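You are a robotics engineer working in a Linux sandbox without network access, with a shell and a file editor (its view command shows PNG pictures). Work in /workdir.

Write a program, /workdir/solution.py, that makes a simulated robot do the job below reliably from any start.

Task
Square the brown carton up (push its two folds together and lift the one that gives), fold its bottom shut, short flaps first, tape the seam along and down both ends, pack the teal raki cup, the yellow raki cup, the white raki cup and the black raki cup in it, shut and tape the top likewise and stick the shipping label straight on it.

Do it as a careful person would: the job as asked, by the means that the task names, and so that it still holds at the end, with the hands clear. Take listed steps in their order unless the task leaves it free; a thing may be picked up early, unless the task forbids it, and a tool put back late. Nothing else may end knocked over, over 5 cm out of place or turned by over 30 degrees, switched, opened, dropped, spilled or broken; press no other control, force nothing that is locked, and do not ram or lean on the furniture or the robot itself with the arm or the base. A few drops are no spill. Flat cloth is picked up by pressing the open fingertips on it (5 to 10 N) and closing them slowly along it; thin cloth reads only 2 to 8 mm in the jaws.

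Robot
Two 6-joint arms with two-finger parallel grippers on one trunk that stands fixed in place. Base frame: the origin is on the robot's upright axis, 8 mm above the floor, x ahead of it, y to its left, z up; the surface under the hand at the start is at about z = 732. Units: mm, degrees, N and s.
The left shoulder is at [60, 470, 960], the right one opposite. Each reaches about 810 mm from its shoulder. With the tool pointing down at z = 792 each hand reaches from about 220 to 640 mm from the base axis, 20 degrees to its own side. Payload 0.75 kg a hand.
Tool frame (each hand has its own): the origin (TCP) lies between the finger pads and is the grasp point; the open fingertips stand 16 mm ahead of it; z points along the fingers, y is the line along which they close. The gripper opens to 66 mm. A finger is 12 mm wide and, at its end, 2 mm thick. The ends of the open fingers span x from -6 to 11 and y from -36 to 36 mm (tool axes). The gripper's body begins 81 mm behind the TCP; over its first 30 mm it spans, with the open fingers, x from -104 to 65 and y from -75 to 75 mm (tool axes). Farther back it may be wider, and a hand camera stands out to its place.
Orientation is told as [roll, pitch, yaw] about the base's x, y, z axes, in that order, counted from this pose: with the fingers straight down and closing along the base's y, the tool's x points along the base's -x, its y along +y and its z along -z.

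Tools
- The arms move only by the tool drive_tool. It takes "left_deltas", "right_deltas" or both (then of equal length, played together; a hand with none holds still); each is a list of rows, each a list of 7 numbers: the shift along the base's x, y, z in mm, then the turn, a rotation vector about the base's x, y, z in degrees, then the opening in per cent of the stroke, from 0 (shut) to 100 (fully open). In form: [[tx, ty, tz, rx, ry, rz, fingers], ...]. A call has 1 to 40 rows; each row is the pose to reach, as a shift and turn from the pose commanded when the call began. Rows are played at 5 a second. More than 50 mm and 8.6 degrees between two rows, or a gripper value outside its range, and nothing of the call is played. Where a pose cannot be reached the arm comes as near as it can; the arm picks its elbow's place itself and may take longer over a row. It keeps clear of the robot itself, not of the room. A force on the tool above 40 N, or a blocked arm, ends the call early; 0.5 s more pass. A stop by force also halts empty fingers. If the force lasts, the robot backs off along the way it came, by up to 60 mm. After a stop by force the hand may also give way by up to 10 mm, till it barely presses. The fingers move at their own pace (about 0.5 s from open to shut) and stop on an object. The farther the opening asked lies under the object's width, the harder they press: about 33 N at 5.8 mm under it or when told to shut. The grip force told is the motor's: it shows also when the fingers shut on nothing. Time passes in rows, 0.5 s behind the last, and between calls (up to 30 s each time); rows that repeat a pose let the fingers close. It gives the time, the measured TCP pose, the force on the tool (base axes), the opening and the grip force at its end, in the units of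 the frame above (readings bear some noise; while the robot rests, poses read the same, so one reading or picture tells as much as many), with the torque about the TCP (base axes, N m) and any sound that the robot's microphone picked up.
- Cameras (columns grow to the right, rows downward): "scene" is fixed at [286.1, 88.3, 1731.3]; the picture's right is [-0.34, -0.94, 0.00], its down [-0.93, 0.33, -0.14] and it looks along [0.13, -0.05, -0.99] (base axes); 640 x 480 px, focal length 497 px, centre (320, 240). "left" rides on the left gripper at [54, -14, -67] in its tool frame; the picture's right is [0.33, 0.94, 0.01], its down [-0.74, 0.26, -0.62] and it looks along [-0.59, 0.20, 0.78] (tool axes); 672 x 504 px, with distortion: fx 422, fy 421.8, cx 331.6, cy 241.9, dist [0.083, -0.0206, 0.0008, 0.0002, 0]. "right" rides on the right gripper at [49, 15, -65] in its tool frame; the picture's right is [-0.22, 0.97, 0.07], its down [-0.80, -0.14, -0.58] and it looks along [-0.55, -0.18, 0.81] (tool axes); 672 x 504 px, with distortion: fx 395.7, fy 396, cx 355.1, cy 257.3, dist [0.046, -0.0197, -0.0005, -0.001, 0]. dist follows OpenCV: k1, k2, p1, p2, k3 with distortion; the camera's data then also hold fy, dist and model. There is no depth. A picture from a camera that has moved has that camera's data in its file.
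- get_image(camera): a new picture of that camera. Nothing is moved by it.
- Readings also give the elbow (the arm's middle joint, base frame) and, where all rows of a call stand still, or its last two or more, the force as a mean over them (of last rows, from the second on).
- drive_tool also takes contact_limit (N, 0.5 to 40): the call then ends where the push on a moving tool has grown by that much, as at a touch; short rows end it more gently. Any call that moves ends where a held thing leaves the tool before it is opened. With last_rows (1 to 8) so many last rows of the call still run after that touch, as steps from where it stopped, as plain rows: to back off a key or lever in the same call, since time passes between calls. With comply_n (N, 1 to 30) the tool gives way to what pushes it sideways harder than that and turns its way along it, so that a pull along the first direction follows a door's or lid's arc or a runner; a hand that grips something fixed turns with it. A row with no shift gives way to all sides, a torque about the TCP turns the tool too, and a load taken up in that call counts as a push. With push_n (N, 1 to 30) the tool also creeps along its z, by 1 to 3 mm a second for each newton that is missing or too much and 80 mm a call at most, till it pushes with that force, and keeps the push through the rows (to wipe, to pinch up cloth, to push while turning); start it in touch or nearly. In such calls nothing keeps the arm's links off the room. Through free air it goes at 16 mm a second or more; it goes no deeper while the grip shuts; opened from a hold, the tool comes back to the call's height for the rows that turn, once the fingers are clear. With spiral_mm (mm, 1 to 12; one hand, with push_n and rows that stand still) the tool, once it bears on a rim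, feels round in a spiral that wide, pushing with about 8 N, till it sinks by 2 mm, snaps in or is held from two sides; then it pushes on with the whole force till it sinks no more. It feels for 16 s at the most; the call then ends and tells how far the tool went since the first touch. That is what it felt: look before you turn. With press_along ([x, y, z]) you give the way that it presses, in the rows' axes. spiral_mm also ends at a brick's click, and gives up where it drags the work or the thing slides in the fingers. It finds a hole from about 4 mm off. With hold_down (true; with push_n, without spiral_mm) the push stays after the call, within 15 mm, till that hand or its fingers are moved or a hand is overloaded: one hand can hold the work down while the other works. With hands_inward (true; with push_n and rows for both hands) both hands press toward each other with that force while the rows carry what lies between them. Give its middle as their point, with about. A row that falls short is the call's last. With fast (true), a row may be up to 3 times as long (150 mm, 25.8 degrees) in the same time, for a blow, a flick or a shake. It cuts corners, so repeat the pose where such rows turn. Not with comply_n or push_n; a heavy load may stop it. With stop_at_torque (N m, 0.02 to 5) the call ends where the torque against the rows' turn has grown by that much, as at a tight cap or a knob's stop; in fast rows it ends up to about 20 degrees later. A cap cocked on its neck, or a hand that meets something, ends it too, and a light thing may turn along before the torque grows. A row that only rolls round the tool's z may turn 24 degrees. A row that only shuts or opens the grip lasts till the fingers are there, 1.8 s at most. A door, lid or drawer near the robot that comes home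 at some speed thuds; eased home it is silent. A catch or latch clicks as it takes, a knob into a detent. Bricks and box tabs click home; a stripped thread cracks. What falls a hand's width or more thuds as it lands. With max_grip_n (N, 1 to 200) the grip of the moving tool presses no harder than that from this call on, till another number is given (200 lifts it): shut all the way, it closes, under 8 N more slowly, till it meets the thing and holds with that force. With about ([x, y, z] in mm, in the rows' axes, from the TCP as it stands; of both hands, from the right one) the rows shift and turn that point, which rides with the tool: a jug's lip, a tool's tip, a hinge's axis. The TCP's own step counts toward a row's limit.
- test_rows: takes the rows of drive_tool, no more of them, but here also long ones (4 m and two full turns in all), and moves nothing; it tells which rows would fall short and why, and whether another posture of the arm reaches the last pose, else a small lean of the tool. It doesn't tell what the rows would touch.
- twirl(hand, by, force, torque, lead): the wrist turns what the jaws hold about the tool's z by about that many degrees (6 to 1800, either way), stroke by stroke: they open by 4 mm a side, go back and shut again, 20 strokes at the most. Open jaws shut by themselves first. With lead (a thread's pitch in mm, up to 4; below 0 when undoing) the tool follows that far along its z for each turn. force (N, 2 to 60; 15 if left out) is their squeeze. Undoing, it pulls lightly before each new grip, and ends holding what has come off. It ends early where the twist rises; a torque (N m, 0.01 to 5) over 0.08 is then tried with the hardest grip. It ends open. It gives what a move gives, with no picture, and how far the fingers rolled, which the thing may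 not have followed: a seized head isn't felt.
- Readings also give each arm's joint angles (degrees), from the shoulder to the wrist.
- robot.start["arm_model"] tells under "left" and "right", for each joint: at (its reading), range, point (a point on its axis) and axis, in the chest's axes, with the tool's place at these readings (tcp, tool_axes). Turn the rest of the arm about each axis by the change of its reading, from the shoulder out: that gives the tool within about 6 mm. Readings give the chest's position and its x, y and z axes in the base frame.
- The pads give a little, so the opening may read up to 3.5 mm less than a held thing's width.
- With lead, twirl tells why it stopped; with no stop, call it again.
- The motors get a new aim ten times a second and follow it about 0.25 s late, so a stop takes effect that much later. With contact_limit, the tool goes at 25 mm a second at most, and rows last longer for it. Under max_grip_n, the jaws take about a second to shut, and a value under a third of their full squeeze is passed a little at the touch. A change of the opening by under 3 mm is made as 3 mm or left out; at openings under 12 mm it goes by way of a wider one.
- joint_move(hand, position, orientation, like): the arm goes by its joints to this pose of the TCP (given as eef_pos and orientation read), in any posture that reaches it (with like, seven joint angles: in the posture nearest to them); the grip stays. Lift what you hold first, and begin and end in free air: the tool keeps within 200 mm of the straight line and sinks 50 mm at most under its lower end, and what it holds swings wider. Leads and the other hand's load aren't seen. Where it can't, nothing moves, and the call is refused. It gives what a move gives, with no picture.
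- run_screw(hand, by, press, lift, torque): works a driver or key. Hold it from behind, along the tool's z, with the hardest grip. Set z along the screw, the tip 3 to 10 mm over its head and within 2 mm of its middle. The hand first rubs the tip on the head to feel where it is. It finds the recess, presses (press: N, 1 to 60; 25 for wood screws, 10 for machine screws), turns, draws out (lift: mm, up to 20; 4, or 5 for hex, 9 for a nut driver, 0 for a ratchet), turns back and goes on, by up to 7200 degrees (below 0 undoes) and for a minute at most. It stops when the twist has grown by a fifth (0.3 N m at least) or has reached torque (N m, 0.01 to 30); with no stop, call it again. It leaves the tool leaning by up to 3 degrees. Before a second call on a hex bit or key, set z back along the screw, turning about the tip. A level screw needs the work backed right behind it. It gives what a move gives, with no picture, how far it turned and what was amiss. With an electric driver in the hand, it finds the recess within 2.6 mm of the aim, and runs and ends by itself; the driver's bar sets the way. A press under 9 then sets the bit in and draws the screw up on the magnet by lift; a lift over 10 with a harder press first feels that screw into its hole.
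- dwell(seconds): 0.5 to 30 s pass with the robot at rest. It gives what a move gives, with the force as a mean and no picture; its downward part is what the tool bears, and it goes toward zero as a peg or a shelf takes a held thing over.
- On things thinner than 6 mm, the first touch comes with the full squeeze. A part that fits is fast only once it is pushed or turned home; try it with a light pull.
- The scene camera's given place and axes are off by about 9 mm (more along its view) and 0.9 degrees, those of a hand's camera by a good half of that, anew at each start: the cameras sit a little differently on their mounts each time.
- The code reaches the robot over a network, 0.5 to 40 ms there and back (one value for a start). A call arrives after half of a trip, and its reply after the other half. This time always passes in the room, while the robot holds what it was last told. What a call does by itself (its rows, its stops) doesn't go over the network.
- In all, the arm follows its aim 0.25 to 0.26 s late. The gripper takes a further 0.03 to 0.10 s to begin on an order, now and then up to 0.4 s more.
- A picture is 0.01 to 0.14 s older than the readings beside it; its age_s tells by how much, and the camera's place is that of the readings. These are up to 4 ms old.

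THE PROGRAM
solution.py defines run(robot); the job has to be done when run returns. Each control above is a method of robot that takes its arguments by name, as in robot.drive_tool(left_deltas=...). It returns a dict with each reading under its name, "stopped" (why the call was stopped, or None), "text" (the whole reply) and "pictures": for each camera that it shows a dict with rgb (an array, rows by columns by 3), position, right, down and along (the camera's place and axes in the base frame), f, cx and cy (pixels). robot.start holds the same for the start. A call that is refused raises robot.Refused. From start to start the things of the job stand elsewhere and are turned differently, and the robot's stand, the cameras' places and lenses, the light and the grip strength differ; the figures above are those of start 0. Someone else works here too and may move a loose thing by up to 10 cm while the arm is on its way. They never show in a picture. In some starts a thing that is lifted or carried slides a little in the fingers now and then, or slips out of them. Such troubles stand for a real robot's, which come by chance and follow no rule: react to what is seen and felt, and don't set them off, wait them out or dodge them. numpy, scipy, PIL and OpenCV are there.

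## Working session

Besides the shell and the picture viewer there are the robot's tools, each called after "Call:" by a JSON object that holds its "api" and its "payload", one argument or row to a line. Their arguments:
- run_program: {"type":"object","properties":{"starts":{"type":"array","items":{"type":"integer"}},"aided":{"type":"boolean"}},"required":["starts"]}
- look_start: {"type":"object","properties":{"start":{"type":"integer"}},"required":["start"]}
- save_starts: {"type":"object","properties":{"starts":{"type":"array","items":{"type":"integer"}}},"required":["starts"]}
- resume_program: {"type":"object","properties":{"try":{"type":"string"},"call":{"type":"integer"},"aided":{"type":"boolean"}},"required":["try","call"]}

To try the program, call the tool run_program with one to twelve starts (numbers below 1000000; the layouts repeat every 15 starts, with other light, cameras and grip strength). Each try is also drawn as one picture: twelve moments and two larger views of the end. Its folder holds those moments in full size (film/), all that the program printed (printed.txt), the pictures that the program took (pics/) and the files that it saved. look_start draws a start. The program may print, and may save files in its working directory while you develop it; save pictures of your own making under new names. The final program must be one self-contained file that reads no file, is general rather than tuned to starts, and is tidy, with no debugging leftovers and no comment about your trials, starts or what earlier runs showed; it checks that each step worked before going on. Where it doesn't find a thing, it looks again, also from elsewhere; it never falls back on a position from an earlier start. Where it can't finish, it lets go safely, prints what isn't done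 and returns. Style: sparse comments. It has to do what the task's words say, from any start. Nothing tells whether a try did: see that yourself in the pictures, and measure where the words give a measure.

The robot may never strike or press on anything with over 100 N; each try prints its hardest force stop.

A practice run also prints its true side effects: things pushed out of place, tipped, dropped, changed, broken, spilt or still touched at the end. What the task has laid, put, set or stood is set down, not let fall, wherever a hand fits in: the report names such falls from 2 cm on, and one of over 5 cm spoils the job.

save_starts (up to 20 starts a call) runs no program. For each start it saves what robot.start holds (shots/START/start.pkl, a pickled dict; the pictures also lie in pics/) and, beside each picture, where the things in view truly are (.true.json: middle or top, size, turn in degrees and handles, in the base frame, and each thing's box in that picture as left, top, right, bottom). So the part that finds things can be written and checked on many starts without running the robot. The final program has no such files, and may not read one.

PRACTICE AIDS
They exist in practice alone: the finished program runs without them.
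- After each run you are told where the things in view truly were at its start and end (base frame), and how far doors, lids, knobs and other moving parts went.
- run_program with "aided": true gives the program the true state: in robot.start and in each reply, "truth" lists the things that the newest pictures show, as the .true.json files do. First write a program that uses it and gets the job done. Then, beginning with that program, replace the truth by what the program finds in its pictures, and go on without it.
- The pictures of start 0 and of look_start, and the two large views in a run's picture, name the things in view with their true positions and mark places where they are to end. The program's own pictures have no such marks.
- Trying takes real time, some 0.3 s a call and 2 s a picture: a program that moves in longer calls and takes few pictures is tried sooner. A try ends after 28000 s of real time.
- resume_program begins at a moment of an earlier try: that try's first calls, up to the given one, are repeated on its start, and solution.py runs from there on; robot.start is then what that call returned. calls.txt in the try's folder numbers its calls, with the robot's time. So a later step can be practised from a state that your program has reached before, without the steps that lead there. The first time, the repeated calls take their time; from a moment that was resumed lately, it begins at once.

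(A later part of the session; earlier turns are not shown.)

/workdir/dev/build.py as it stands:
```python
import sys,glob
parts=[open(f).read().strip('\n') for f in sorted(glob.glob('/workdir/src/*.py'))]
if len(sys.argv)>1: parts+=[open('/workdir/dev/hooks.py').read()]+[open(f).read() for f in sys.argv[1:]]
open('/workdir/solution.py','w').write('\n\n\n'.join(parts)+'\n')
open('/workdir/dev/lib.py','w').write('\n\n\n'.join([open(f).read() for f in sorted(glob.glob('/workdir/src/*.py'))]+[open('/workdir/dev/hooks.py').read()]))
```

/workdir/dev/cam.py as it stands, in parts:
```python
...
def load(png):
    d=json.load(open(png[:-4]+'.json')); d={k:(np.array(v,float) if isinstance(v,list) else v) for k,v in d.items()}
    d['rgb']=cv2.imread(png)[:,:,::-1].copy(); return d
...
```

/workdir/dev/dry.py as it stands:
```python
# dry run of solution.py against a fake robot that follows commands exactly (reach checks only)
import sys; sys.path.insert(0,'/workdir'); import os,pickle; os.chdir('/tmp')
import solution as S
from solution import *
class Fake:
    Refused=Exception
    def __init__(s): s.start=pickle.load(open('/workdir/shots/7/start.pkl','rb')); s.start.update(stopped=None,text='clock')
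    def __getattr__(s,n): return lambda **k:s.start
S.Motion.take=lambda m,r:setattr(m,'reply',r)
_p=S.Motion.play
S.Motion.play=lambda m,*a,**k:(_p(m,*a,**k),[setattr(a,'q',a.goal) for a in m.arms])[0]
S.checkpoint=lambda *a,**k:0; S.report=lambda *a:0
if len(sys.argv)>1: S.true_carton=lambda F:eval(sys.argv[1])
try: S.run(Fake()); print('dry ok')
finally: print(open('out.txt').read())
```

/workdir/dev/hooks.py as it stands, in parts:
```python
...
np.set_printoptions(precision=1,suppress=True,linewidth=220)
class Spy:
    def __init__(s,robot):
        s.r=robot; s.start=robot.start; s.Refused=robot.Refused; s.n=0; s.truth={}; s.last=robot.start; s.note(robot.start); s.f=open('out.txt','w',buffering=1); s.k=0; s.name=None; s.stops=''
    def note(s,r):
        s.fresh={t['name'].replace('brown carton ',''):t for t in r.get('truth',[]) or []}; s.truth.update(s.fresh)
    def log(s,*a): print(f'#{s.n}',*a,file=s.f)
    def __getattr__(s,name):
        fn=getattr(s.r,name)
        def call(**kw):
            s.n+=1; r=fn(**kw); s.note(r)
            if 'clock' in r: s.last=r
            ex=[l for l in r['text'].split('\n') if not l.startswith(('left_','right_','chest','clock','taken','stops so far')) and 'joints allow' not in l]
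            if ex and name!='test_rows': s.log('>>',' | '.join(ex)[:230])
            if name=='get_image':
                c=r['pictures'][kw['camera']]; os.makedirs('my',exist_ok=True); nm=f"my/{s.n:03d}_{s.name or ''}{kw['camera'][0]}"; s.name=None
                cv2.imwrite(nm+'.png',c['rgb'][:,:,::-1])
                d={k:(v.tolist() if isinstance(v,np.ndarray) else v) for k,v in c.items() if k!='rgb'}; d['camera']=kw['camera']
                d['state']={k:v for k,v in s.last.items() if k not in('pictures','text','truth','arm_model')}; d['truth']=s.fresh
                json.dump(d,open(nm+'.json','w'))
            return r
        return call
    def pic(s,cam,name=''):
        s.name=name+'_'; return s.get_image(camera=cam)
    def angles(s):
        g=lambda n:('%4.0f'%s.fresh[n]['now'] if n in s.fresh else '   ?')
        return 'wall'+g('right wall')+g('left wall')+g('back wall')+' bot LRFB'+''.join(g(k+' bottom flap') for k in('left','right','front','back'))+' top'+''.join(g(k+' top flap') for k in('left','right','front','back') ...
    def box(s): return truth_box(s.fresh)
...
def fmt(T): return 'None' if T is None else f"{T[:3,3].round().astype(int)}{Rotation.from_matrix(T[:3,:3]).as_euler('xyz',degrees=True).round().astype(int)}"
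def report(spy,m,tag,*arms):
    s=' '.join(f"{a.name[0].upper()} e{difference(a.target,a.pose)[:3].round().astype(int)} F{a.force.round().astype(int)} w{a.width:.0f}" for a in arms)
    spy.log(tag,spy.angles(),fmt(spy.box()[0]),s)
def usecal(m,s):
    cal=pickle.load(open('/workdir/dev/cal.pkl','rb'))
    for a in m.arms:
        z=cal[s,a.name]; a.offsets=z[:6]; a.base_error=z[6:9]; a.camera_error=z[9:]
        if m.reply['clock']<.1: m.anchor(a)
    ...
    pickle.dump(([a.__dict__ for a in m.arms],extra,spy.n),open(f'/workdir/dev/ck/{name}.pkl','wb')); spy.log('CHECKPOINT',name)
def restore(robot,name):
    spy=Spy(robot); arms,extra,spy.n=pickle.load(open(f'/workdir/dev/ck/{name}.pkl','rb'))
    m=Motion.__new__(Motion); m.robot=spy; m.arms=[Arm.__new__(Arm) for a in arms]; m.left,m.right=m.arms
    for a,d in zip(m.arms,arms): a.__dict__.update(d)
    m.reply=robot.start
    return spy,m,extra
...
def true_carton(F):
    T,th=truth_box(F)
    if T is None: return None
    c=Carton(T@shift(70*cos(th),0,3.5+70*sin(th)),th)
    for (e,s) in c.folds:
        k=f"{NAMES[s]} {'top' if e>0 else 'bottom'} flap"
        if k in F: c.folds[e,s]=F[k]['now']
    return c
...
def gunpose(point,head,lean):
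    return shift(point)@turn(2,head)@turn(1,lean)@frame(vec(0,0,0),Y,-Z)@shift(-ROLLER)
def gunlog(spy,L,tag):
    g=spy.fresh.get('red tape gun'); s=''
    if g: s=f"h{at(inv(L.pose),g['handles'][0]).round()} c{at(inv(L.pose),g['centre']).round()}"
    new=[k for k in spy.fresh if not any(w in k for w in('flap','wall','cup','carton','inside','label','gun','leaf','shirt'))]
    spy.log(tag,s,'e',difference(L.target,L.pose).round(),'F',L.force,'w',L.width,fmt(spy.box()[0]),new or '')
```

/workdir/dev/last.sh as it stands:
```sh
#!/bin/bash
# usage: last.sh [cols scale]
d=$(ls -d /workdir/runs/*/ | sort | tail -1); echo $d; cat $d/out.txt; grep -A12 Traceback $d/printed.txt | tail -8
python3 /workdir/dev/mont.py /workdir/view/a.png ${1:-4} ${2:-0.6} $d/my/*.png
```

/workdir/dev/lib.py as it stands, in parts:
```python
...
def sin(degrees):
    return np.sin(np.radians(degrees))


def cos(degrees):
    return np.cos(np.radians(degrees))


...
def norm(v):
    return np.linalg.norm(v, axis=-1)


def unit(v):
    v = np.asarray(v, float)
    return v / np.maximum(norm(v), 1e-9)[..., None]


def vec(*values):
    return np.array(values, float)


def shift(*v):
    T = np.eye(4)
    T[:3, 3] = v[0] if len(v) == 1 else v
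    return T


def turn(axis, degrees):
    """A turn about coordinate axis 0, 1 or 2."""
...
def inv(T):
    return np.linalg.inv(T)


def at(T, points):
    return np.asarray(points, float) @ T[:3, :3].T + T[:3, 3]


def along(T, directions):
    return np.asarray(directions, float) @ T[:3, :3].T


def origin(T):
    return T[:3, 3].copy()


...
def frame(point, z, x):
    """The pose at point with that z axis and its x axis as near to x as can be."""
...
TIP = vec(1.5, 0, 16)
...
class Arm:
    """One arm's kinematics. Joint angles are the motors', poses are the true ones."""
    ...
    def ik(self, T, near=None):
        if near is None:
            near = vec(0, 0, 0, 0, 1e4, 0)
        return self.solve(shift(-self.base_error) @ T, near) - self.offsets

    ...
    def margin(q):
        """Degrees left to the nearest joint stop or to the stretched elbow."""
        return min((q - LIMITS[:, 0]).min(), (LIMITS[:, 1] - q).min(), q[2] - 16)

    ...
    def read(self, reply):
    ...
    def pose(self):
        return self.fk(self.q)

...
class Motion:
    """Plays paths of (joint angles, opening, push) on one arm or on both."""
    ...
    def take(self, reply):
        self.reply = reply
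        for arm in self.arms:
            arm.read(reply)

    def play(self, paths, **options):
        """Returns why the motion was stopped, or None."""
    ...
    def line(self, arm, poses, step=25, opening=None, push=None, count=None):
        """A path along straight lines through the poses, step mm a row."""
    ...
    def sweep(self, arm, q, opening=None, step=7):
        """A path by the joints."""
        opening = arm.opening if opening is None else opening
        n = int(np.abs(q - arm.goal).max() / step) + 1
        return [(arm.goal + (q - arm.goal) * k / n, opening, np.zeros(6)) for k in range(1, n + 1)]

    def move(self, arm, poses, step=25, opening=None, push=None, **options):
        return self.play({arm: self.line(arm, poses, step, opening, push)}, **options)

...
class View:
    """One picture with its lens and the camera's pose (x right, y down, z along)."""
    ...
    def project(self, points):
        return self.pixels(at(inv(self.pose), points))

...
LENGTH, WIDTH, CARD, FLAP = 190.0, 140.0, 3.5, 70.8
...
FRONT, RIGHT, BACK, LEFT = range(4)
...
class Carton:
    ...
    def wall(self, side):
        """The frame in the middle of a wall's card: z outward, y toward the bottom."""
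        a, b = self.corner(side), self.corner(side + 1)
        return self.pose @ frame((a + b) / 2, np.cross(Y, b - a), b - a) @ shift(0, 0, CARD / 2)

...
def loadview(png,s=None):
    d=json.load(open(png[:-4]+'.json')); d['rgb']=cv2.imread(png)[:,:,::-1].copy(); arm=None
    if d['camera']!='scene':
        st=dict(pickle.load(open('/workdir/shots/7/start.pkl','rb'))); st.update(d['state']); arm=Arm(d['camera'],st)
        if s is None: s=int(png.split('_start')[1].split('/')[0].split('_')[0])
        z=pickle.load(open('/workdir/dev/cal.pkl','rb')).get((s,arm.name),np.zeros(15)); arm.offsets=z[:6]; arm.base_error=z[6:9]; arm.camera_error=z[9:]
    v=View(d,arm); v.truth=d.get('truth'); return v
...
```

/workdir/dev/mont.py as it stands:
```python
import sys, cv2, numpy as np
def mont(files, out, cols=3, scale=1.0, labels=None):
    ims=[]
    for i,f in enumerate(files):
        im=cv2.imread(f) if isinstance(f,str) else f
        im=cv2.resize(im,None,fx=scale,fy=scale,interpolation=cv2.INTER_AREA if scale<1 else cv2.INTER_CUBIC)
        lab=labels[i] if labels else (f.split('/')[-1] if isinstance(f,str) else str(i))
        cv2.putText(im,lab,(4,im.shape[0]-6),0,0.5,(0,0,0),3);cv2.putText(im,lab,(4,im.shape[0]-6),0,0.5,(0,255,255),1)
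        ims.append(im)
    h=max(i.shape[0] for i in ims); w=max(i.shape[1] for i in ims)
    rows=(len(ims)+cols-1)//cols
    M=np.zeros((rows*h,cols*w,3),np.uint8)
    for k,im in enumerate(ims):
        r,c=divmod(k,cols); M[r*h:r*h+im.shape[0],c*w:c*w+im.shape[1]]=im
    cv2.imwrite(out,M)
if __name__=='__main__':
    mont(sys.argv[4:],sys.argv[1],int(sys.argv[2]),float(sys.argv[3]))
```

View /workdir/view/a.png

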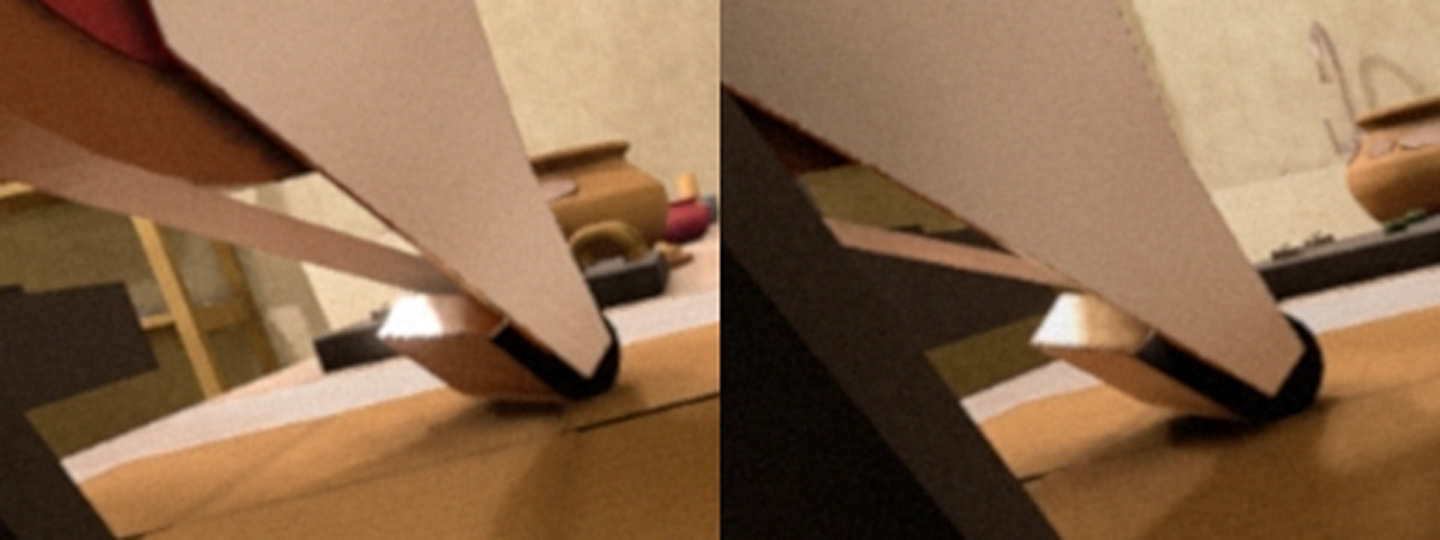

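```bash
cd /workdir && python3 - <<'EOF'
import sys; sys.path.insert(0,'dev')
from lib import *
import glob
G=shift(500,289,779)@turn(2,14)@shift(-92.7,-17.6,0)
c=[]
for f in glob.glob('runs/005_start7/my/left*.png')+glob.glob('runs/018_start7/my/003*.png'):
    try: v=loadview(f,7)
    except Exception as e: print(f,e); break
    p=v.project(at(G,[215,-20,0])); d=norm(origin(v.pose)-at(G,[215,-20,0]))
    if 40<p[0]<630 and 40<p[1]<470: c.append((d,f,p,at(inv(G),origin(v.pose))))
c.sort(key=lambda a:a[0]); ims=[]
for d,f,p,e in c[:8]:
    print(f,d.round(),e); im=cv2.copyMakeBorder(cv2.imread(f),150,150,150,150,0); r=int(420*75/d); x,y=(p+150).astype(int); ims.append(cv2.resize(im[y-r:y+r,x-r:x+r],(400,400),interpolation=cv2.INTER_CUBIC))
while len(ims)<8: ims.append(ims[0]*0)
cv2.imwrite('view/a.png',np.vstack([np.hstack(ims[:4]),np.hstack(ims[4:])]))
EOF
```

```text
runs/005_start7/my/left08.png 'camera'Traceback (most recent call last):
  File "<stdin>", line 14, in <module>
IndexError: list index out of range
```

View /workdir/runs/027_start7/film.png

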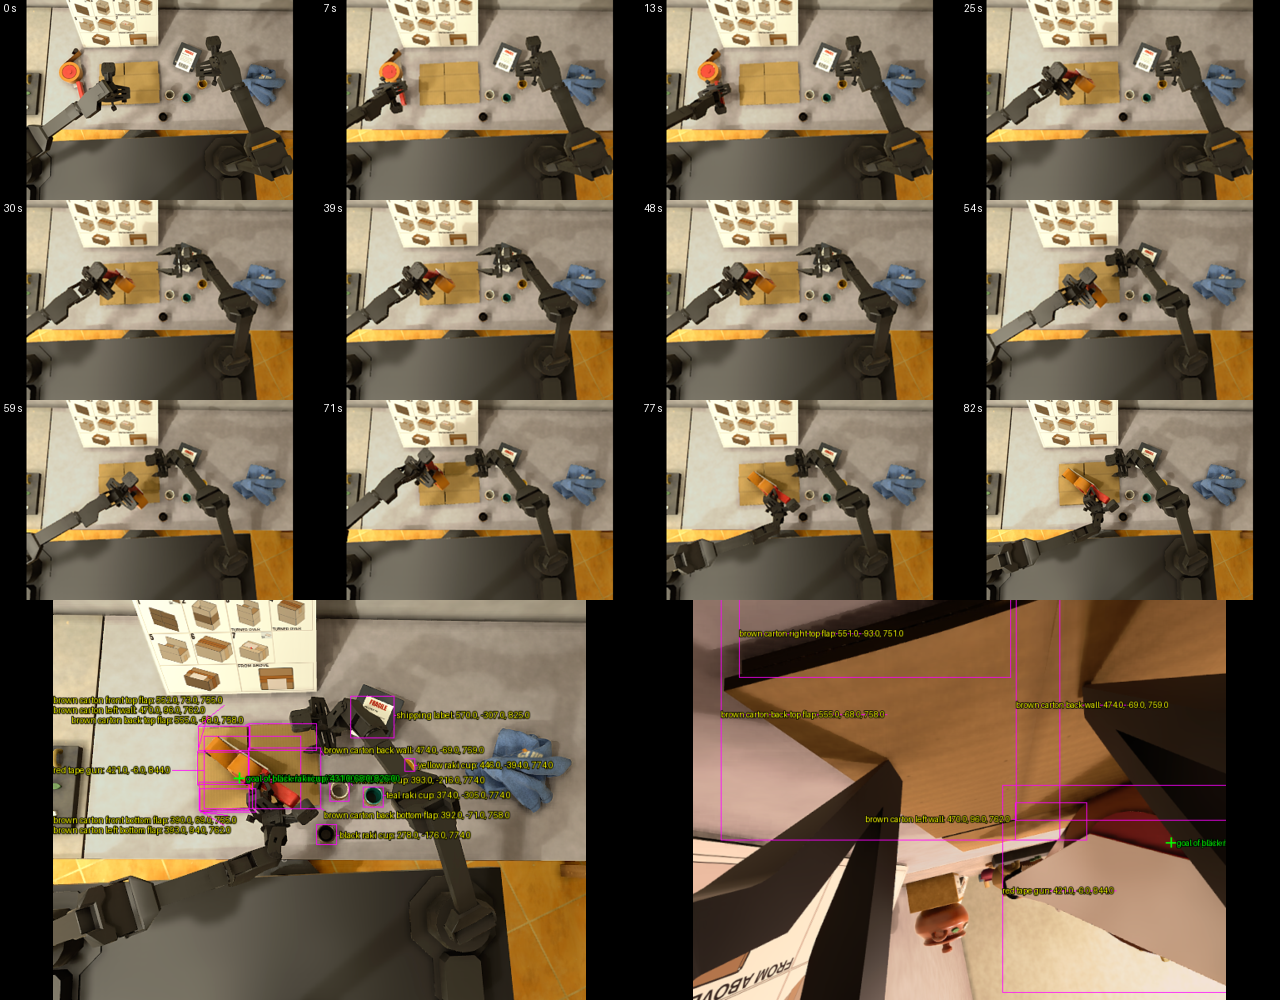

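```bash
cd /workdir && cat >> dev/hooks.py <<'EOF'
_st=pickle.load(open('/workdir/shots/7/start.pkl','rb'))
MOUNT={n:View(_st['pictures'][n],Arm(n,_st)).mount for n in('left','right')}
def lookq(arm,eye,target):
    best=None
    for r in range(0,360,10):
        T=frame(np.array(eye,float),np.subtract(target,eye),vec(.1,.2,1))@turn(2,r)@inv(MOUNT[arm.name])
        for b in (60,-60):
            q=arm.ik(T,vec(0,0,0,0,b*100,0))
            if arm.margin(q)<3: continue
            c=np.abs(q[3:]*[1,0,1]).sum()*.3+np.abs(q-arm.goal).sum()*.2+max(0,800-at(T,[[0,0,16],[60,0,-70],[-110,0,-100],[0,75,-70],[0,-75,-70]])[:,2].min())*50
            if best is None or c<best[0]: best=c,q
    return best[1]
EOF
cat > exp/tape3.py <<'EOF'
def run(robot):
    spy=Spy(robot); m=Motion(spy); usecal(m,7); L,R=m.arms
    G=shift(500,289,779)@turn(2,14)@shift(-92.7,-17.6,0)
    for e in ([225,-20,140],[170,-110,100],[230,-120,90],[220,80,100],[270,40,110]):
        try: q=lookq(L,at(G,e),at(G,[222,-20,5]))
        except TypeError: continue
        m.move(L,shift(-20,0,30)@L.target); m.play({L:m.sweep(L,q)}); spy.pic('left')
EOF
python3 dev/build.py exp/tape3.py && python3 dev/dry.py 2>&1 | tail -4 | cut -c1-200
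```

```text
dry ok
```

Call:
{"api": "run_program", "payload": {
  "starts": [7],
  "aided": true
}}

```text
start 7: the program ran to its end; ended at 24 s after 16 calls; force stops 0; side effects: none; picture: runs/028_start7/film.png
truly, at the start (base frame, mm): brown carton middle [472.0, 71.0, 751.0], turned -90.0 degrees; teal raki cup middle [374.0, -305.0, 774.0], turned -58.0 degrees; brown carton inside top [432.0, 71.0, 823.0], turned -90.0 degrees; yellow raki cup middle [446.0, -394.0, 774.0], turned 70.0 degrees; white raki cup middle [393.0, -216.0, 774.0], turned 126.0 degrees; black raki cup middle [278.0, -176.0, 774.0], turned 14.0 degrees; shipping label middle [570.0, -307.0, 825.0], turned -116.0 degrees; brown carton left bottom flap middle [394.0, 96.0, 758.0], turned to 0.0 degrees (shut 90.0, open 0.0); brown carton front bottom flap middle [390.0, 70.0, 751.0], turned to 0.0 degrees (shut 90.0, open 0.0); brown carton back bottom flap middle [391.0, -69.0, 760.0], turned to 0.0 degrees (shut 90.0, open 0.0); brown carton left wall middle [472.0, 96.0, 758.0], turned to 2.0 degrees (shut 90.0, open 0.0); brown carton back wall middle [473.0, -69.0, 760.0], turned to 178.0 degrees (shut 90.0, open 0.0); label feeder middle [594.0, -319.0, 787.0], turned -116.0 degrees; brown carton right wall middle [473.0, -94.0, 754.0], turned to 2.0 degrees (shut 90.0, open 0.0); brown carton left top flap middle [549.0, 97.0, 758.0], turned to 0.0 degrees (shut 90.0, open 0.0); brown carton front top flap middle [553.0, 71.0, 751.0], turned to 0.0 degrees (shut 90.0, open 0.0)
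truly, at the end (base frame, mm): brown carton middle [472.0, 71.0, 751.0], turned -90.0 degrees; teal raki cup middle [374.0, -305.0, 774.0], turned -58.0 degrees; brown carton inside top [432.0, 71.0, 823.0], turned -90.0 degrees; yellow raki cup middle [446.0, -394.0, 774.0], turned 70.0 degrees; white raki cup middle [393.0, -216.0, 774.0], turned 126.0 degrees; black raki cup middle [278.0, -176.0, 774.0], turned 14.0 degrees; shipping label middle [570.0, -307.0, 825.0], turned -116.0 degrees; red tape gun middle [500.0, 290.0, 779.0], turned 15.0 degrees; brown carton left top flap middle [549.0, 97.0, 758.0], turned to 0.0 degrees (shut 90.0, open 0.0); brown carton front top flap middle [553.0, 71.0, 751.0], turned to 0.0 degrees (shut 90.0, open 0.0); brown carton left wall middle [472.0, 96.0, 758.0], turned to 2.0 degrees (shut 90.0, open 0.0); label feeder middle [594.0, -319.0, 787.0], turned -116.0 degrees; leaflet middle [780.0, 43.0, 882.0], turned -90.0 degrees; brown carton left bottom flap middle [394.0, 96.0, 758.0], turned to 0.0 degrees (shut 90.0, open 0.0); slate slab middle [434.0, 576.0, 762.0], turned -92.0 degrees; brown carton front bottom flap middle [390.0, 70.0, 751.0], turned to 0.0 degrees (shut 90.0, open 0.0)
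truly, parts that move: brown carton left bottom flap turns from 90 (shut) to 0 (open) degrees: 0 at the start, 0 to 0 on the way, 0 at the end; brown carton front bottom flap turns from 90 (shut) to 0 (open) degrees: 0 at the start, 0 to 0 on the way, 0 at the end; brown carton back bottom flap turns from 90 (shut) to 0 (open) degrees: 0 at the start, 0 to 0 on the way, 0 at the end; brown carton left wall turns from 90 (shut) to 0 (open) degrees: 2 at the start, 2 to 2 on the way, 2 at the end; brown carton back wall turns from 90 (shut) to 0 (open) degrees: 178 at the start, 178 to 178 on the way, 178 at the end; brown carton right wall turns from 90 (shut) to 0 (open) degrees: 2 at the start, 2 to 2 on the way, 2 at the end; brown carton left top flap turns from 90 (shut) to 0 (open) degrees: 0 at the start, 0 to 0 on the way, 0 at the end; brown carton front top flap turns from 90 (shut) to 0 (open) degrees: 0 at the start, 0 to 0 on the way, 0 at the end
```

```bash
cd /workdir && dev/last.sh 3 0.9
```

```text
/workdir/runs/028_start7/
```

View /workdir/view/a.png

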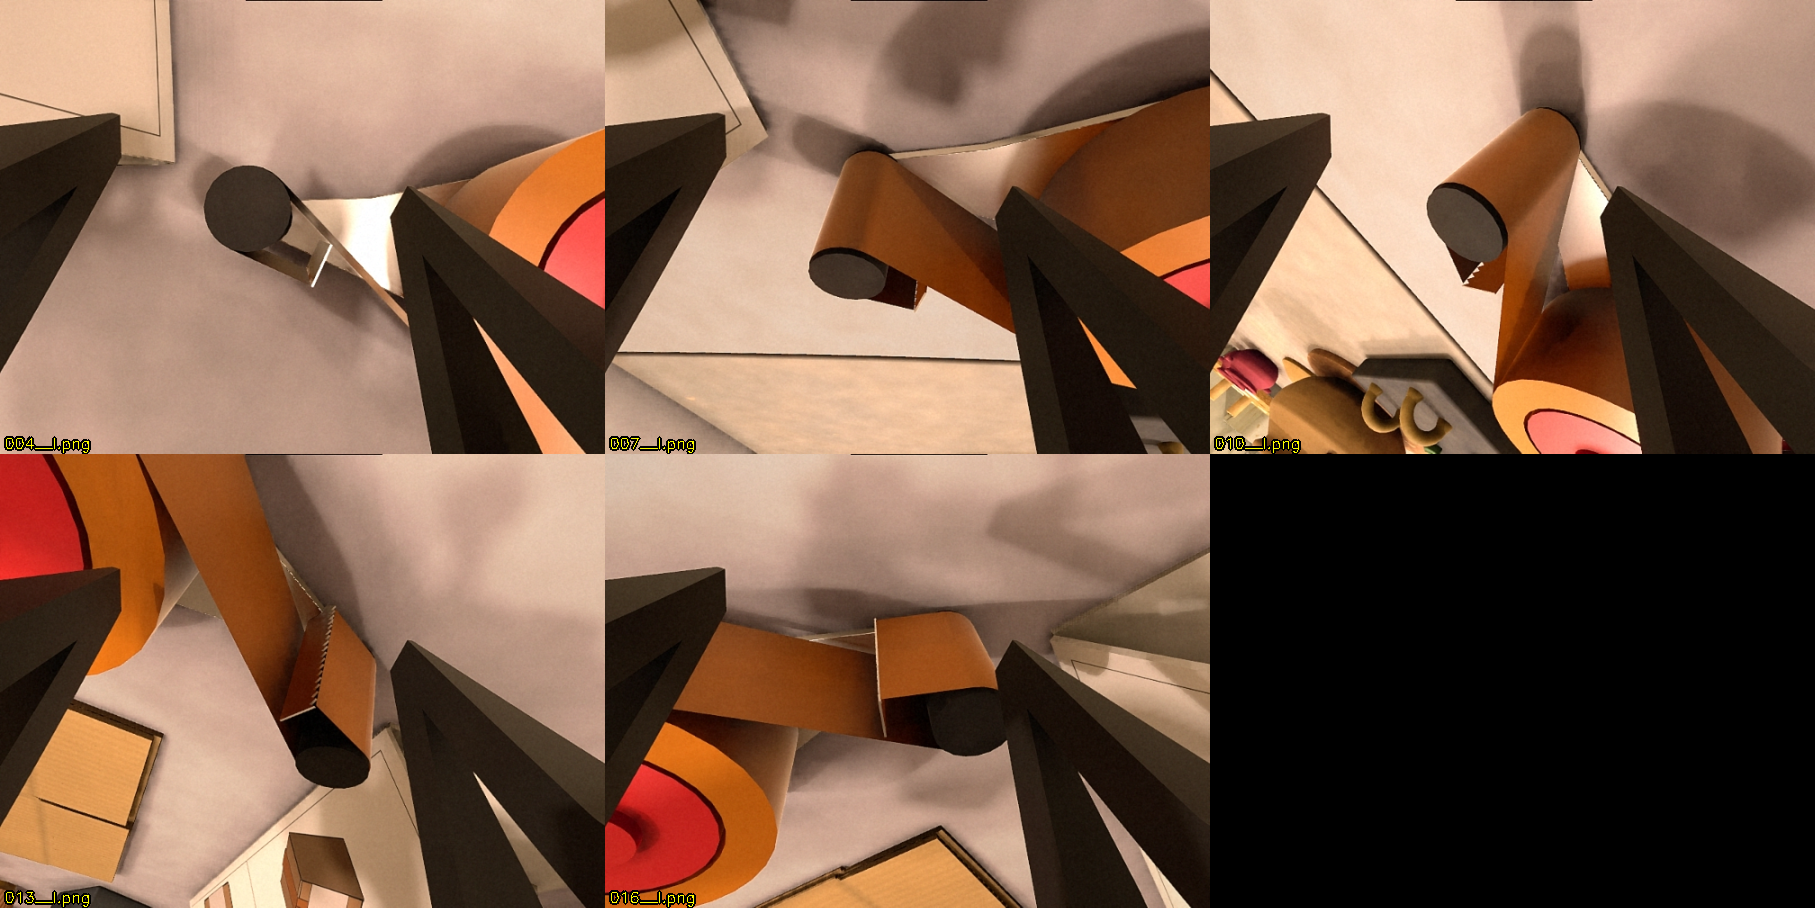

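```bash
cd /workdir && cat > exp/tape2.py <<'EOF'
def run(robot):
    spy,m,e=restore(robot,'gun'); L,R=m.arms
    grip=frame([47,0,0],[cos(32.5),0,-sin(32.5)],X); L.load=(5,vec(40,-15,55))
    P=lambda s,z,lean:gunpose([470+s,96,z],0,lean)@grip
    m.move(L,P(-10,830,0)); gunlog(spy,L,'over')
    m.play({R:m.sweep(R,lookq(R,[430,-110,900],[480,96,760]))})
    for z in (800,785,778,773): m.move(L,P(-10,z,25),4)
    for f in (5,10,15,20):
        m.move(L,P(-10,775,25),4,push=[0,0,-f]); m.take(spy.dwell(seconds=1)); gunlog(spy,L,f'f{f}')
    spy.pic('right','touch')
    for s in (0,20,40,60):
        m.move(L,P(s,775,25-s*.3),4,push=[0,0,-12]); gunlog(spy,L,f's{s}')
    spy.pic('right',f's{s}')
    m.move(L,P(70,810,0),4); gunlog(spy,L,'off'); spy.pic('right','off')
EOF
python3 dev/build.py exp/tape2.py && python3 dev/dry.py 2>&1 | tail -4 | cut -c1-200
```

```text
                           ~~~~~~~~~^^^^^^^^^^^^^^^^^^^^^^^^^^^^^^^^^
  File "/workdir/solution.py", line 271, in line
    raise Failed(f"the {arm.name} hand cannot reach {origin(T).round()} {q.round()}")
solution.Failed: the left hand cannot reach [521.  96. 955.] [ 26.  64.  11.  45. 104. -46.]
```

Call:
{"api": "resume_program", "payload": {
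  "try": "026_start7",
  "call": 20,
  "aided": true
}}

```text
start 7: the program crashed; ended at 71 s after 15 calls; force stops 0; side effects: pk gun is still touched; picture: runs/029_start7/film.png
truly, at the start (base frame, mm): brown carton middle [472.0, 71.0, 751.0], turned -90.0 degrees; teal raki cup middle [374.0, -305.0, 774.0], turned -58.0 degrees; brown carton inside top [432.0, 71.0, 823.0], turned -90.0 degrees; yellow raki cup middle [446.0, -394.0, 774.0], turned 70.0 degrees; white raki cup middle [393.0, -216.0, 774.0], turned 126.0 degrees; black raki cup middle [278.0, -176.0, 774.0], turned 14.0 degrees; shipping label middle [570.0, -307.0, 825.0], turned -116.0 degrees; brown carton left bottom flap middle [394.0, 96.0, 758.0], turned to 0.0 degrees (shut 90.0, open 0.0); brown carton front bottom flap middle [390.0, 70.0, 751.0], turned to 0.0 degrees (shut 90.0, open 0.0); brown carton back bottom flap middle [391.0, -69.0, 760.0], turned to 0.0 degrees (shut 90.0, open 0.0); brown carton left wall middle [472.0, 96.0, 758.0], turned to 2.0 degrees (shut 90.0, open 0.0); brown carton back wall middle [473.0, -69.0, 760.0], turned to 178.0 degrees (shut 90.0, open 0.0); label feeder middle [594.0, -319.0, 787.0], turned -116.0 degrees; brown carton right wall middle [473.0, -94.0, 754.0], turned to 2.0 degrees (shut 90.0, open 0.0); brown carton left top flap middle [549.0, 97.0, 758.0], turned to 0.0 degrees (shut 90.0, open 0.0); brown carton front top flap middle [553.0, 71.0, 751.0], turned to 0.0 degrees (shut 90.0, open 0.0)
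truly, at the end (base frame, mm): teal raki cup middle [374.0, -305.0, 774.0], turned -58.0 degrees; brown carton inside top [432.0, 71.0, 823.0], turned -90.0 degrees; yellow raki cup middle [446.0, -394.0, 774.0], turned 70.0 degrees; white raki cup middle [393.0, -216.0, 774.0], turned 126.0 degrees; shipping label middle [570.0, -307.0, 825.0], turned -116.0 degrees; red tape gun middle [477.0, 108.0, 921.0], turned 169.0 degrees; brown carton back wall middle [473.0, -69.0, 760.0], turned to 178.0 degrees (shut 90.0, open 0.0); brown carton back bottom flap middle [391.0, -69.0, 760.0], turned to 0.0 degrees (shut 90.0, open 0.0); brown carton back top flap middle [554.0, -68.0, 760.0], turned to 0.0 degrees (shut 90.0, open 0.0); brown carton front bottom flap middle [390.0, 70.0, 751.0], turned to 0.0 degrees (shut 90.0, open 0.0); brown carton left wall middle [472.0, 96.0, 758.0], turned to 2.0 degrees (shut 90.0, open 0.0); brown carton left bottom flap middle [394.0, 96.0, 758.0], turned to 0.0 degrees (shut 90.0, open 0.0); brown carton front top flap middle [553.0, 71.0, 751.0], turned to 0.0 degrees (shut 90.0, open 0.0); brown carton left top flap middle [549.0, 97.0, 758.0], turned to 0.0 degrees (shut 90.0, open 0.0); leaflet middle [780.0, 43.0, 882.0], turned -90.0 degrees; label feeder middle [594.0, -319.0, 787.0], turned -116.0 degrees
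truly, parts that move: brown carton left bottom flap turns from 90 (shut) to 0 (open) degrees: 0 at the start, 0 to 0 on the way, 0 at the end; brown carton front bottom flap turns from 90 (shut) to 0 (open) degrees: 0 at the start, 0 to 0 on the way, 0 at the end; brown carton back bottom flap turns from 90 (shut) to 0 (open) degrees: 0 at the start, 0 to 0 on the way, 0 at the end; brown carton left wall turns from 90 (shut) to 0 (open) degrees: 2 at the start, 2 to 2 on the way, 2 at the end; brown carton back wall turns from 90 (shut) to 0 (open) degrees: 178 at the start, 178 to 178 on the way, 178 at the end; brown carton right wall turns from 90 (shut) to 0 (open) degrees: 2 at the start, 2 to 2 on the way, 2 at the end; brown carton left top flap turns from 90 (shut) to 0 (open) degrees: 0 at the start, 0 to 0 on the way, 0 at the end; brown carton front top flap turns from 90 (shut) to 0 (open) degrees: 0 at the start, 0 to 0 on the way, 0 at the end
Traceback (most recent call last):
  File "solution.py", line 499, in run
    m.move(L,P(s,775,25-s*.3),4,push=[0,0,-12]); gunlog(spy,L,f's{s}')
    ~~~~~~^^^^^^^^^^^^^^^^^^^^^^^^^^^^^^^^^^^^^
  File "solution.py", line 283, in move
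    return self.play({arm: self.line(arm, poses, step, opening, push)}, **options)
                           ~~~~~~~~~^^^^^^^^^^^^^^^^^^^^^^^^^^^^^^^^^
  File "solution.py", line 271, in line
    raise Failed(f"the {arm.name} hand cannot reach {origin(T).round()} {q.round()}")
<run_path>.Failed: the left hand cannot reach [521.  96. 955.] [ 26.  64.  11.  45. 104. -46.]
```

```bash
cd /workdir && dev/last.sh 3 0.7
```

```text
/workdir/runs/029_start7/
#21 over h[-26.  -0. -40.] c[ 30. -18.  36.] e [-1. -1.  0. -0.  0.  0.] F [-2.8  1.9 -4.2] w 21.8 [472  71 750][  0   0 -90] 
#28 f5 h[-25.  -2. -40.] c[ 30. -17.  36.] e [4. 6. 0. 0. 0. 1.] F [-5.   2.2 -4.4] w 21.8 [472  71 750][  0   0 -90] 
#30 f10 h[-26.  -1. -39.] c[ 30. -18.  36.] e [3. 6. 0. 0. 0. 1.] F [-3.1  1.8  0.9] w 21.8 [472  71 750][  0   0 -90] 
#32 f15 h[-26.  -1. -39.] c[ 31. -18.  35.] e [ 3.  5. -0.  0.  0.  1.] F [ 4.  -1.3 10.4] w 21.8 [472  71 750][  0   0 -90] 
#34 f20 h[-26.  -1. -40.] c[ 30. -19.  35.] e [ 3.  6. -1.  0.  0.  1.] F [ 0.6 -0.6 10.9] w 21.8 [472  71 750][  0   0 -90] 
  File "solution.py", line 499, in run
    m.move(L,P(s,775,25-s*.3),4,push=[0,0,-12]); gunlog(spy,L,f's{s}')
    ~~~~~~^^^^^^^^^^^^^^^^^^^^^^^^^^^^^^^^^^^^^
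  File "solution.py", line 283, in move
    return self.play({arm: self.line(arm, poses, step, opening, push)}, **options)
                           ~~~~~~~~~^^^^^^^^^^^^^^^^^^^^^^^^^^^^^^^^^
  File "solution.py", line 271, in line
    raise Failed(f"the {arm.name} hand cannot reach {origin(T).round()} {q.round()}")
```

View /workdir/view/a.png

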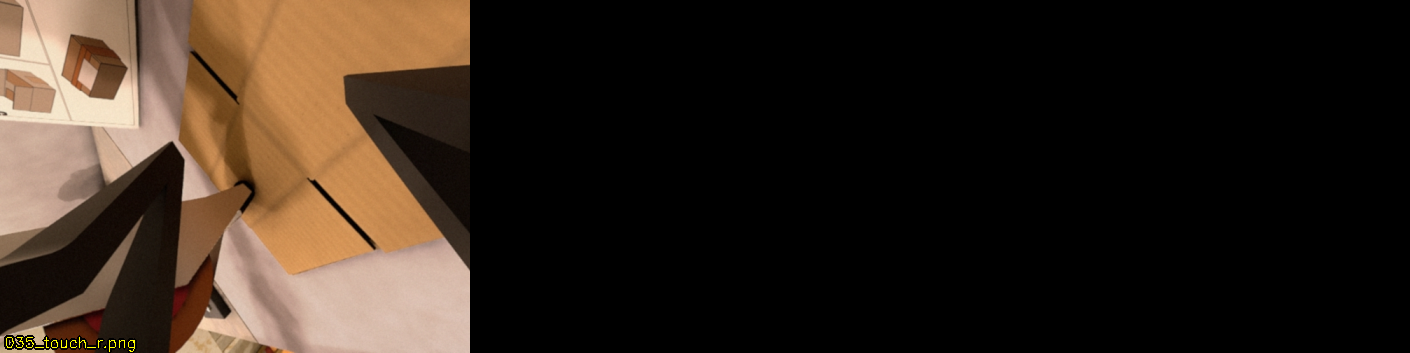

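```bash
cd /workdir && python3 - <<'EOF'
s=open('dev/hooks.py').read()
s=s.replace("            s.n+=1; r=fn(**kw)","            s.dump(); s.n+=1; r=fn(**kw)")
s=s.replace("    def log(s,*a)","""    def dump(s):
        if MOTION: os.makedirs('st',exist_ok=True); pickle.dump(([a.__dict__ for a in MOTION[-1].arms],STATE,s.n),open(f'st/{s.n}.pkl','wb'))
    def log(s,*a)""")
s=s.replace("class Spy:","""MOTION=[]; STATE={}
_take=Motion.take
def _t(m,r): MOTION[:]=[m]; _take(m,r)
Motion.take=_t
class Spy:""")
s=s.replace("def restore(robot,name):\n    spy=Spy(robot); arms,extra,spy.n=pickle.load(open(f'/workdir/dev/ck/{name}.pkl','rb'))","def restore(robot,name,call=None):\n    spy=Spy(robot); arms,extra,spy.n=pickle.load(open(f'/workdir/runs/{name}/st/{call}.pkl' if call else f'/workdir/dev/ck/{name}.pkl','rb')); STATE.update(extra)")
open('dev/hooks.py','w').write(s)
s=open('exp/tape2.py').read()
s=s.replace("P(s,775,25-s*.3)","P(s,775,20-s*.5)").replace("P(70,810,0)","P(70,810,-10)")
open('exp/tape2.py','w').write(s)
EOF
python3 dev/build.py exp/tape2.py && python3 dev/dry.py 2>&1 | tail -4 | cut -c1-200
```

```text
#38 s40  e [0. 0. 0. 0. 0. 0.] F [ 0.4  0.1 -4.9] w 21.8 None 
#39 s60  e [0. 0. 0. 0. 0. 0.] F [ 0.4  0.1 -4.9] w 21.8 None 
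#41 off  e [0. 0. 0. 0. 0. 0.] F [ 0.4  0.1 -4.9] w 21.8 None 
```

Call:
{"api": "resume_program", "payload": {
  "try": "026_start7",
  "call": 20,
  "aided": true
}}

```text
start 7: the program ran to its end; ended at 84 s after 22 calls; force stops 0; side effects: pk gun is still touched; picture: runs/030_start7/film.png
truly, at the start (base frame, mm): brown carton middle [472.0, 71.0, 751.0], turned -90.0 degrees; teal raki cup middle [374.0, -305.0, 774.0], turned -58.0 degrees; brown carton inside top [432.0, 71.0, 823.0], turned -90.0 degrees; yellow raki cup middle [446.0, -394.0, 774.0], turned 70.0 degrees; white raki cup middle [393.0, -216.0, 774.0], turned 126.0 degrees; black raki cup middle [278.0, -176.0, 774.0], turned 14.0 degrees; shipping label middle [570.0, -307.0, 825.0], turned -116.0 degrees; brown carton left bottom flap middle [394.0, 96.0, 758.0], turned to 0.0 degrees (shut 90.0, open 0.0); brown carton front bottom flap middle [390.0, 70.0, 751.0], turned to 0.0 degrees (shut 90.0, open 0.0); brown carton back bottom flap middle [391.0, -69.0, 760.0], turned to 0.0 degrees (shut 90.0, open 0.0); brown carton left wall middle [472.0, 96.0, 758.0], turned to 2.0 degrees (shut 90.0, open 0.0); brown carton back wall middle [473.0, -69.0, 760.0], turned to 178.0 degrees (shut 90.0, open 0.0); label feeder middle [594.0, -319.0, 787.0], turned -116.0 degrees; brown carton right wall middle [473.0, -94.0, 754.0], turned to 2.0 degrees (shut 90.0, open 0.0); brown carton left top flap middle [549.0, 97.0, 758.0], turned to 0.0 degrees (shut 90.0, open 0.0); brown carton front top flap middle [553.0, 71.0, 751.0], turned to 0.0 degrees (shut 90.0, open 0.0)
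truly, at the end (base frame, mm): teal raki cup middle [374.0, -305.0, 774.0], turned -58.0 degrees; brown carton inside top [432.0, 71.0, 823.0], turned -90.0 degrees; yellow raki cup middle [446.0, -394.0, 774.0], turned 70.0 degrees; white raki cup middle [393.0, -216.0, 774.0], turned 126.0 degrees; shipping label middle [570.0, -307.0, 825.0], turned -116.0 degrees; red tape gun middle [468.0, 104.0, 939.0], turned 40.0 degrees; brown carton back wall middle [473.0, -69.0, 760.0], turned to 178.0 degrees (shut 90.0, open 0.0); brown carton back bottom flap middle [391.0, -69.0, 760.0], turned to 0.0 degrees (shut 90.0, open 0.0); brown carton back top flap middle [554.0, -68.0, 760.0], turned to 0.0 degrees (shut 90.0, open 0.0); brown carton front bottom flap middle [390.0, 70.0, 751.0], turned to 0.0 degrees (shut 90.0, open 0.0); brown carton left wall middle [472.0, 96.0, 758.0], turned to 2.0 degrees (shut 90.0, open 0.0); brown carton left bottom flap middle [394.0, 96.0, 758.0], turned to 0.0 degrees (shut 90.0, open 0.0); brown carton front top flap middle [553.0, 71.0, 751.0], turned to -0.0 degrees (shut 90.0, open 0.0); brown carton left top flap middle [549.0, 97.0, 758.0], turned to 0.4 degrees (shut 90.0, open 0.0); label feeder middle [594.0, -319.0, 787.0], turned -116.0 degrees; leaflet middle [780.0, 43.0, 882.0], turned -90.0 degrees
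truly, parts that move: brown carton left bottom flap turns from 90 (shut) to 0 (open) degrees: 0 at the start, 0 to 0 on the way, 0 at the end; brown carton front bottom flap turns from 90 (shut) to 0 (open) degrees: 0 at the start, 0 to 0 on the way, 0 at the end; brown carton back bottom flap turns from 90 (shut) to 0 (open) degrees: 0 at the start, 0 to 0 on the way, 0 at the end; brown carton left wall turns from 90 (shut) to 0 (open) degrees: 2 at the start, 2 to 2 on the way, 2 at the end; brown carton back wall turns from 90 (shut) to 0 (open) degrees: 178 at the start, 178 to 178 on the way, 178 at the end; brown carton right wall turns from 90 (shut) to 0 (open) degrees: 2 at the start, 2 to 2 on the way, 2 at the end; brown carton left top flap turns from 90 (shut) to 0 (open) degrees: 0 at the start, 0 to 0.4 on the way, 0.4 at the end; brown carton front top flap turns from 90 (shut) to 0 (open) degrees: 0 at the start, 0 to 0 on the way, -0 at the end
```

```bash
cd /workdir && dev/last.sh 3 0.7 | tail -6
```

```text
#34 f20 h[-26.  -1. -40.] c[ 31. -19.  35.] e [ 4.  5. -1.  0.  0.  1.] F [ 4.4 -1.6 13. ] w 21.8 [472  71 750][  0   0 -90] 
#36 s0 h[-27.  -0. -39.] c[ 31. -18.  34.] e [-2.  0. -2.  0.  1.  0.] F [ 3.1 -1.   6.4] w 21.8 [472  71 750][  0   0 -90] 
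#37 s20 h[-28.  -0. -39.] c[ 31. -18.  33.] e [-1. -0. -2.  0.  0. -0.] F [ 1.8 -0.3  5.9] w 21.8 [472  71 750][  0   0 -90] 
#38 s40 h[-30.  -2. -38.] c[ 32. -17.  33.] e [-1.  0. -3.  1.  0. -0.] F [ 1.7 -1.9  5. ] w 21.8 [472  71 750][  0   0 -90] 
#39 s60 h[-30.  -1. -37.] c[ 32. -17.  32.] e [-0.  2. -5.  1. -0. -1.] F [ 0.8 -1.2  3.1] w 21.8 [472  71 750][  0   0 -90] 
#41 off h[-30.  -1. -37.] c[ 32. -17.  33.] e [-2. -1. -1.  0.  0. -0.] F [ 0.1 -0.3 -5.8] w 21.8 [472  71 750][  0   0 -90] 
```

View /workdir/view/a.png

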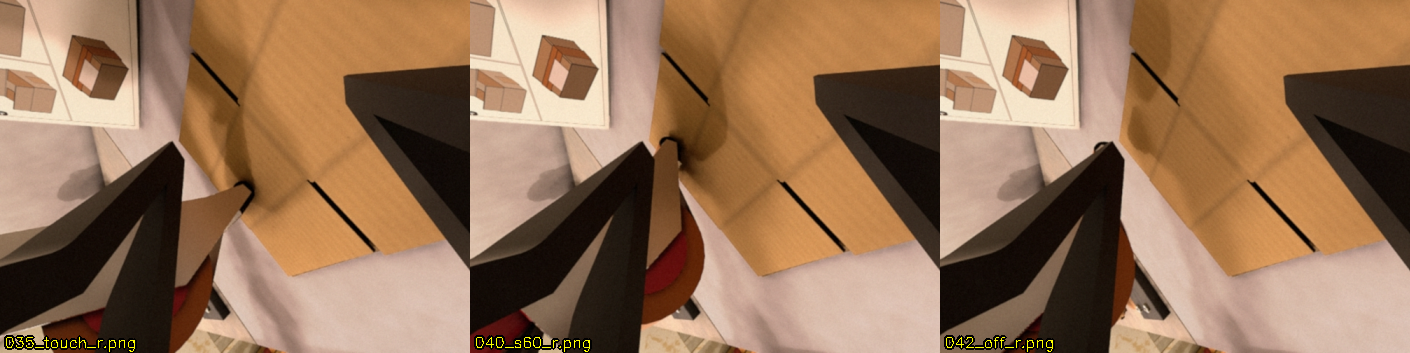

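```bash
cd /workdir
cat >> dev/hooks.py <<'EOF'
def clasp(P,c,arm,fork,gap=0,spot=(0,0),pitch=35,head=15,sgn=1):
    side=LEFT if (arm.name=='left')==(c.pose[1,0]<0) else RIGHT
    W=P@inv(c.pose)@c.wall(side); n=W[:3,2]
    y=along(P,[0,cos(fork),sin(fork)]); y=unit(y-n*(y@n))*sgn
    want=along(turn(2,-arm.sign*head),-n*[1,1,0]); want=unit(want)*cos(pitch)-Z*sin(pitch)
    z=unit(want-y*(want@y)); x=np.cross(y,z)
    p=origin(W)+along(P,[0,*spot]); p=p-n*((p-origin(W))@n)
    return frame(p+n*(CARD/2+gap+6*abs(x@n)),z,x)@shift(-TIP)
def both(m,a,b,step=10,pa=None,pb=None,oa=None,ob=None):
    L,R=m.arms; a=[a] if isinstance(a,np.ndarray) else a; b=[b] if isinstance(b,np.ndarray) else b
    n=max(len(m.line(L,a,step))/len(a),len(m.line(R,b,step))/len(b)); n=int(np.ceil(n))
    return m.play({L:m.line(L,a,push=pa,count=n,opening=oa),R:m.line(R,b,push=pb,count=n,opening=ob)})
EOF
cat > exp/stand.py <<'EOF'
def run(robot):
    spy,m,e=restore(robot,'sq'); L,R=m.arms; c=true_carton(spy.fresh); zt=749.7
    spy.log(fmt(c.pose),c.shear)
    m.move(R,shift(0,-100,40)@R.target)
    sg={a:1 if clasp(c.pose,c,a,30)[2,0]<0 else -1 for a in m.arms}
    H=lambda P,gap=0:[clasp(P,c,a,30,gap,sgn=sg[a]) for a in m.arms]
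    m.play({a:m.sweep(a,a.ik(shift(0,0,60)@T,a.goal),55) for a,T in zip(m.arms,H(c.pose,50))})
    both(m,*H(c.pose,12)); both(m,*H(c.pose),3); u=c.pose[:3,0]; f=3
    both(m,*H(c.pose),3,u*f,-u*f); report(spy,m,'clasp',L,R)
    goal=vec(430,20,zt+116.4)
    def P(a,h): 
        T=c.pose@turn(0,-a); T[:3,3]+=(goal-T[:3,3])*a/90; T[2,3]=zt+116.4*sin(a)+73*cos(a)+h; return T
    for a,h in ((0,15),(15,15),(30,15),(45,15),(60,15),(75,15),(90,15),(90,0)):
        both(m,*H(P(a,h)),8 if h else 3,u*f,-u*f); report(spy,m,f'a{a}',L,R); spy.log(L.q,R.q)
    both(m,*H(P(90,0)),3); both(m,*H(P(90,0),10),3);both(m,*H(P(90,0),60)); report(spy,m,'off'); spy.pic('left'); spy.pic('right'); spy.pic('scene'); spy.dump()
EOF
python3 dev/build.py exp/stand.py && python3 dev/dry.py "Carton(shift(483,66,822)@turn(2,-90),80)" 2>&1 | tail -24 | cut -c1-200 | grep -v wall
```

```text
dry ok
#46 [483  66 822][  0   0 -90] 80
#52 [  18.5   29.   111.4   95.3   40.7 -167.1] [ 36.1  37.1  99.3 -60.1 -26.8  15.7]
#53 [  18.3   27.4  104.4   76.7   47.7 -136.1] [ 33.7  33.2  95.4 -93.7 -30.9  59.4]
#54 [  17.8   29.2   96.9   68.9   58.7 -115.4] [  30.7   32.8   90.9 -105.3  -43.1   81.7]
#55 [  17.3   32.9   90.8   68.6   69.3 -101.2] [  27.5   34.4   88.8 -103.2  -54.3   91.5]
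#56 [ 16.9  37.5  87.6  73.2  77.4 -91.1] [ 25.   36.5  91.3 -93.7 -62.2  95.1]
#57 [ 16.7  42.   88.6  81.3  82.3 -84.3] [ 23.9  38.5  98.3 -79.5 -67.3  95. ]
#58 [ 17.4  45.9  94.   92.8  84.5 -80.4] [ 24.9  40.3 107.7 -62.6 -71.   94.1]
#59 [ 17.4  48.1  93.3  92.9  84.5 -81.9] [ 24.9  42.8 107.  -62.1 -71.8  92.4]
```

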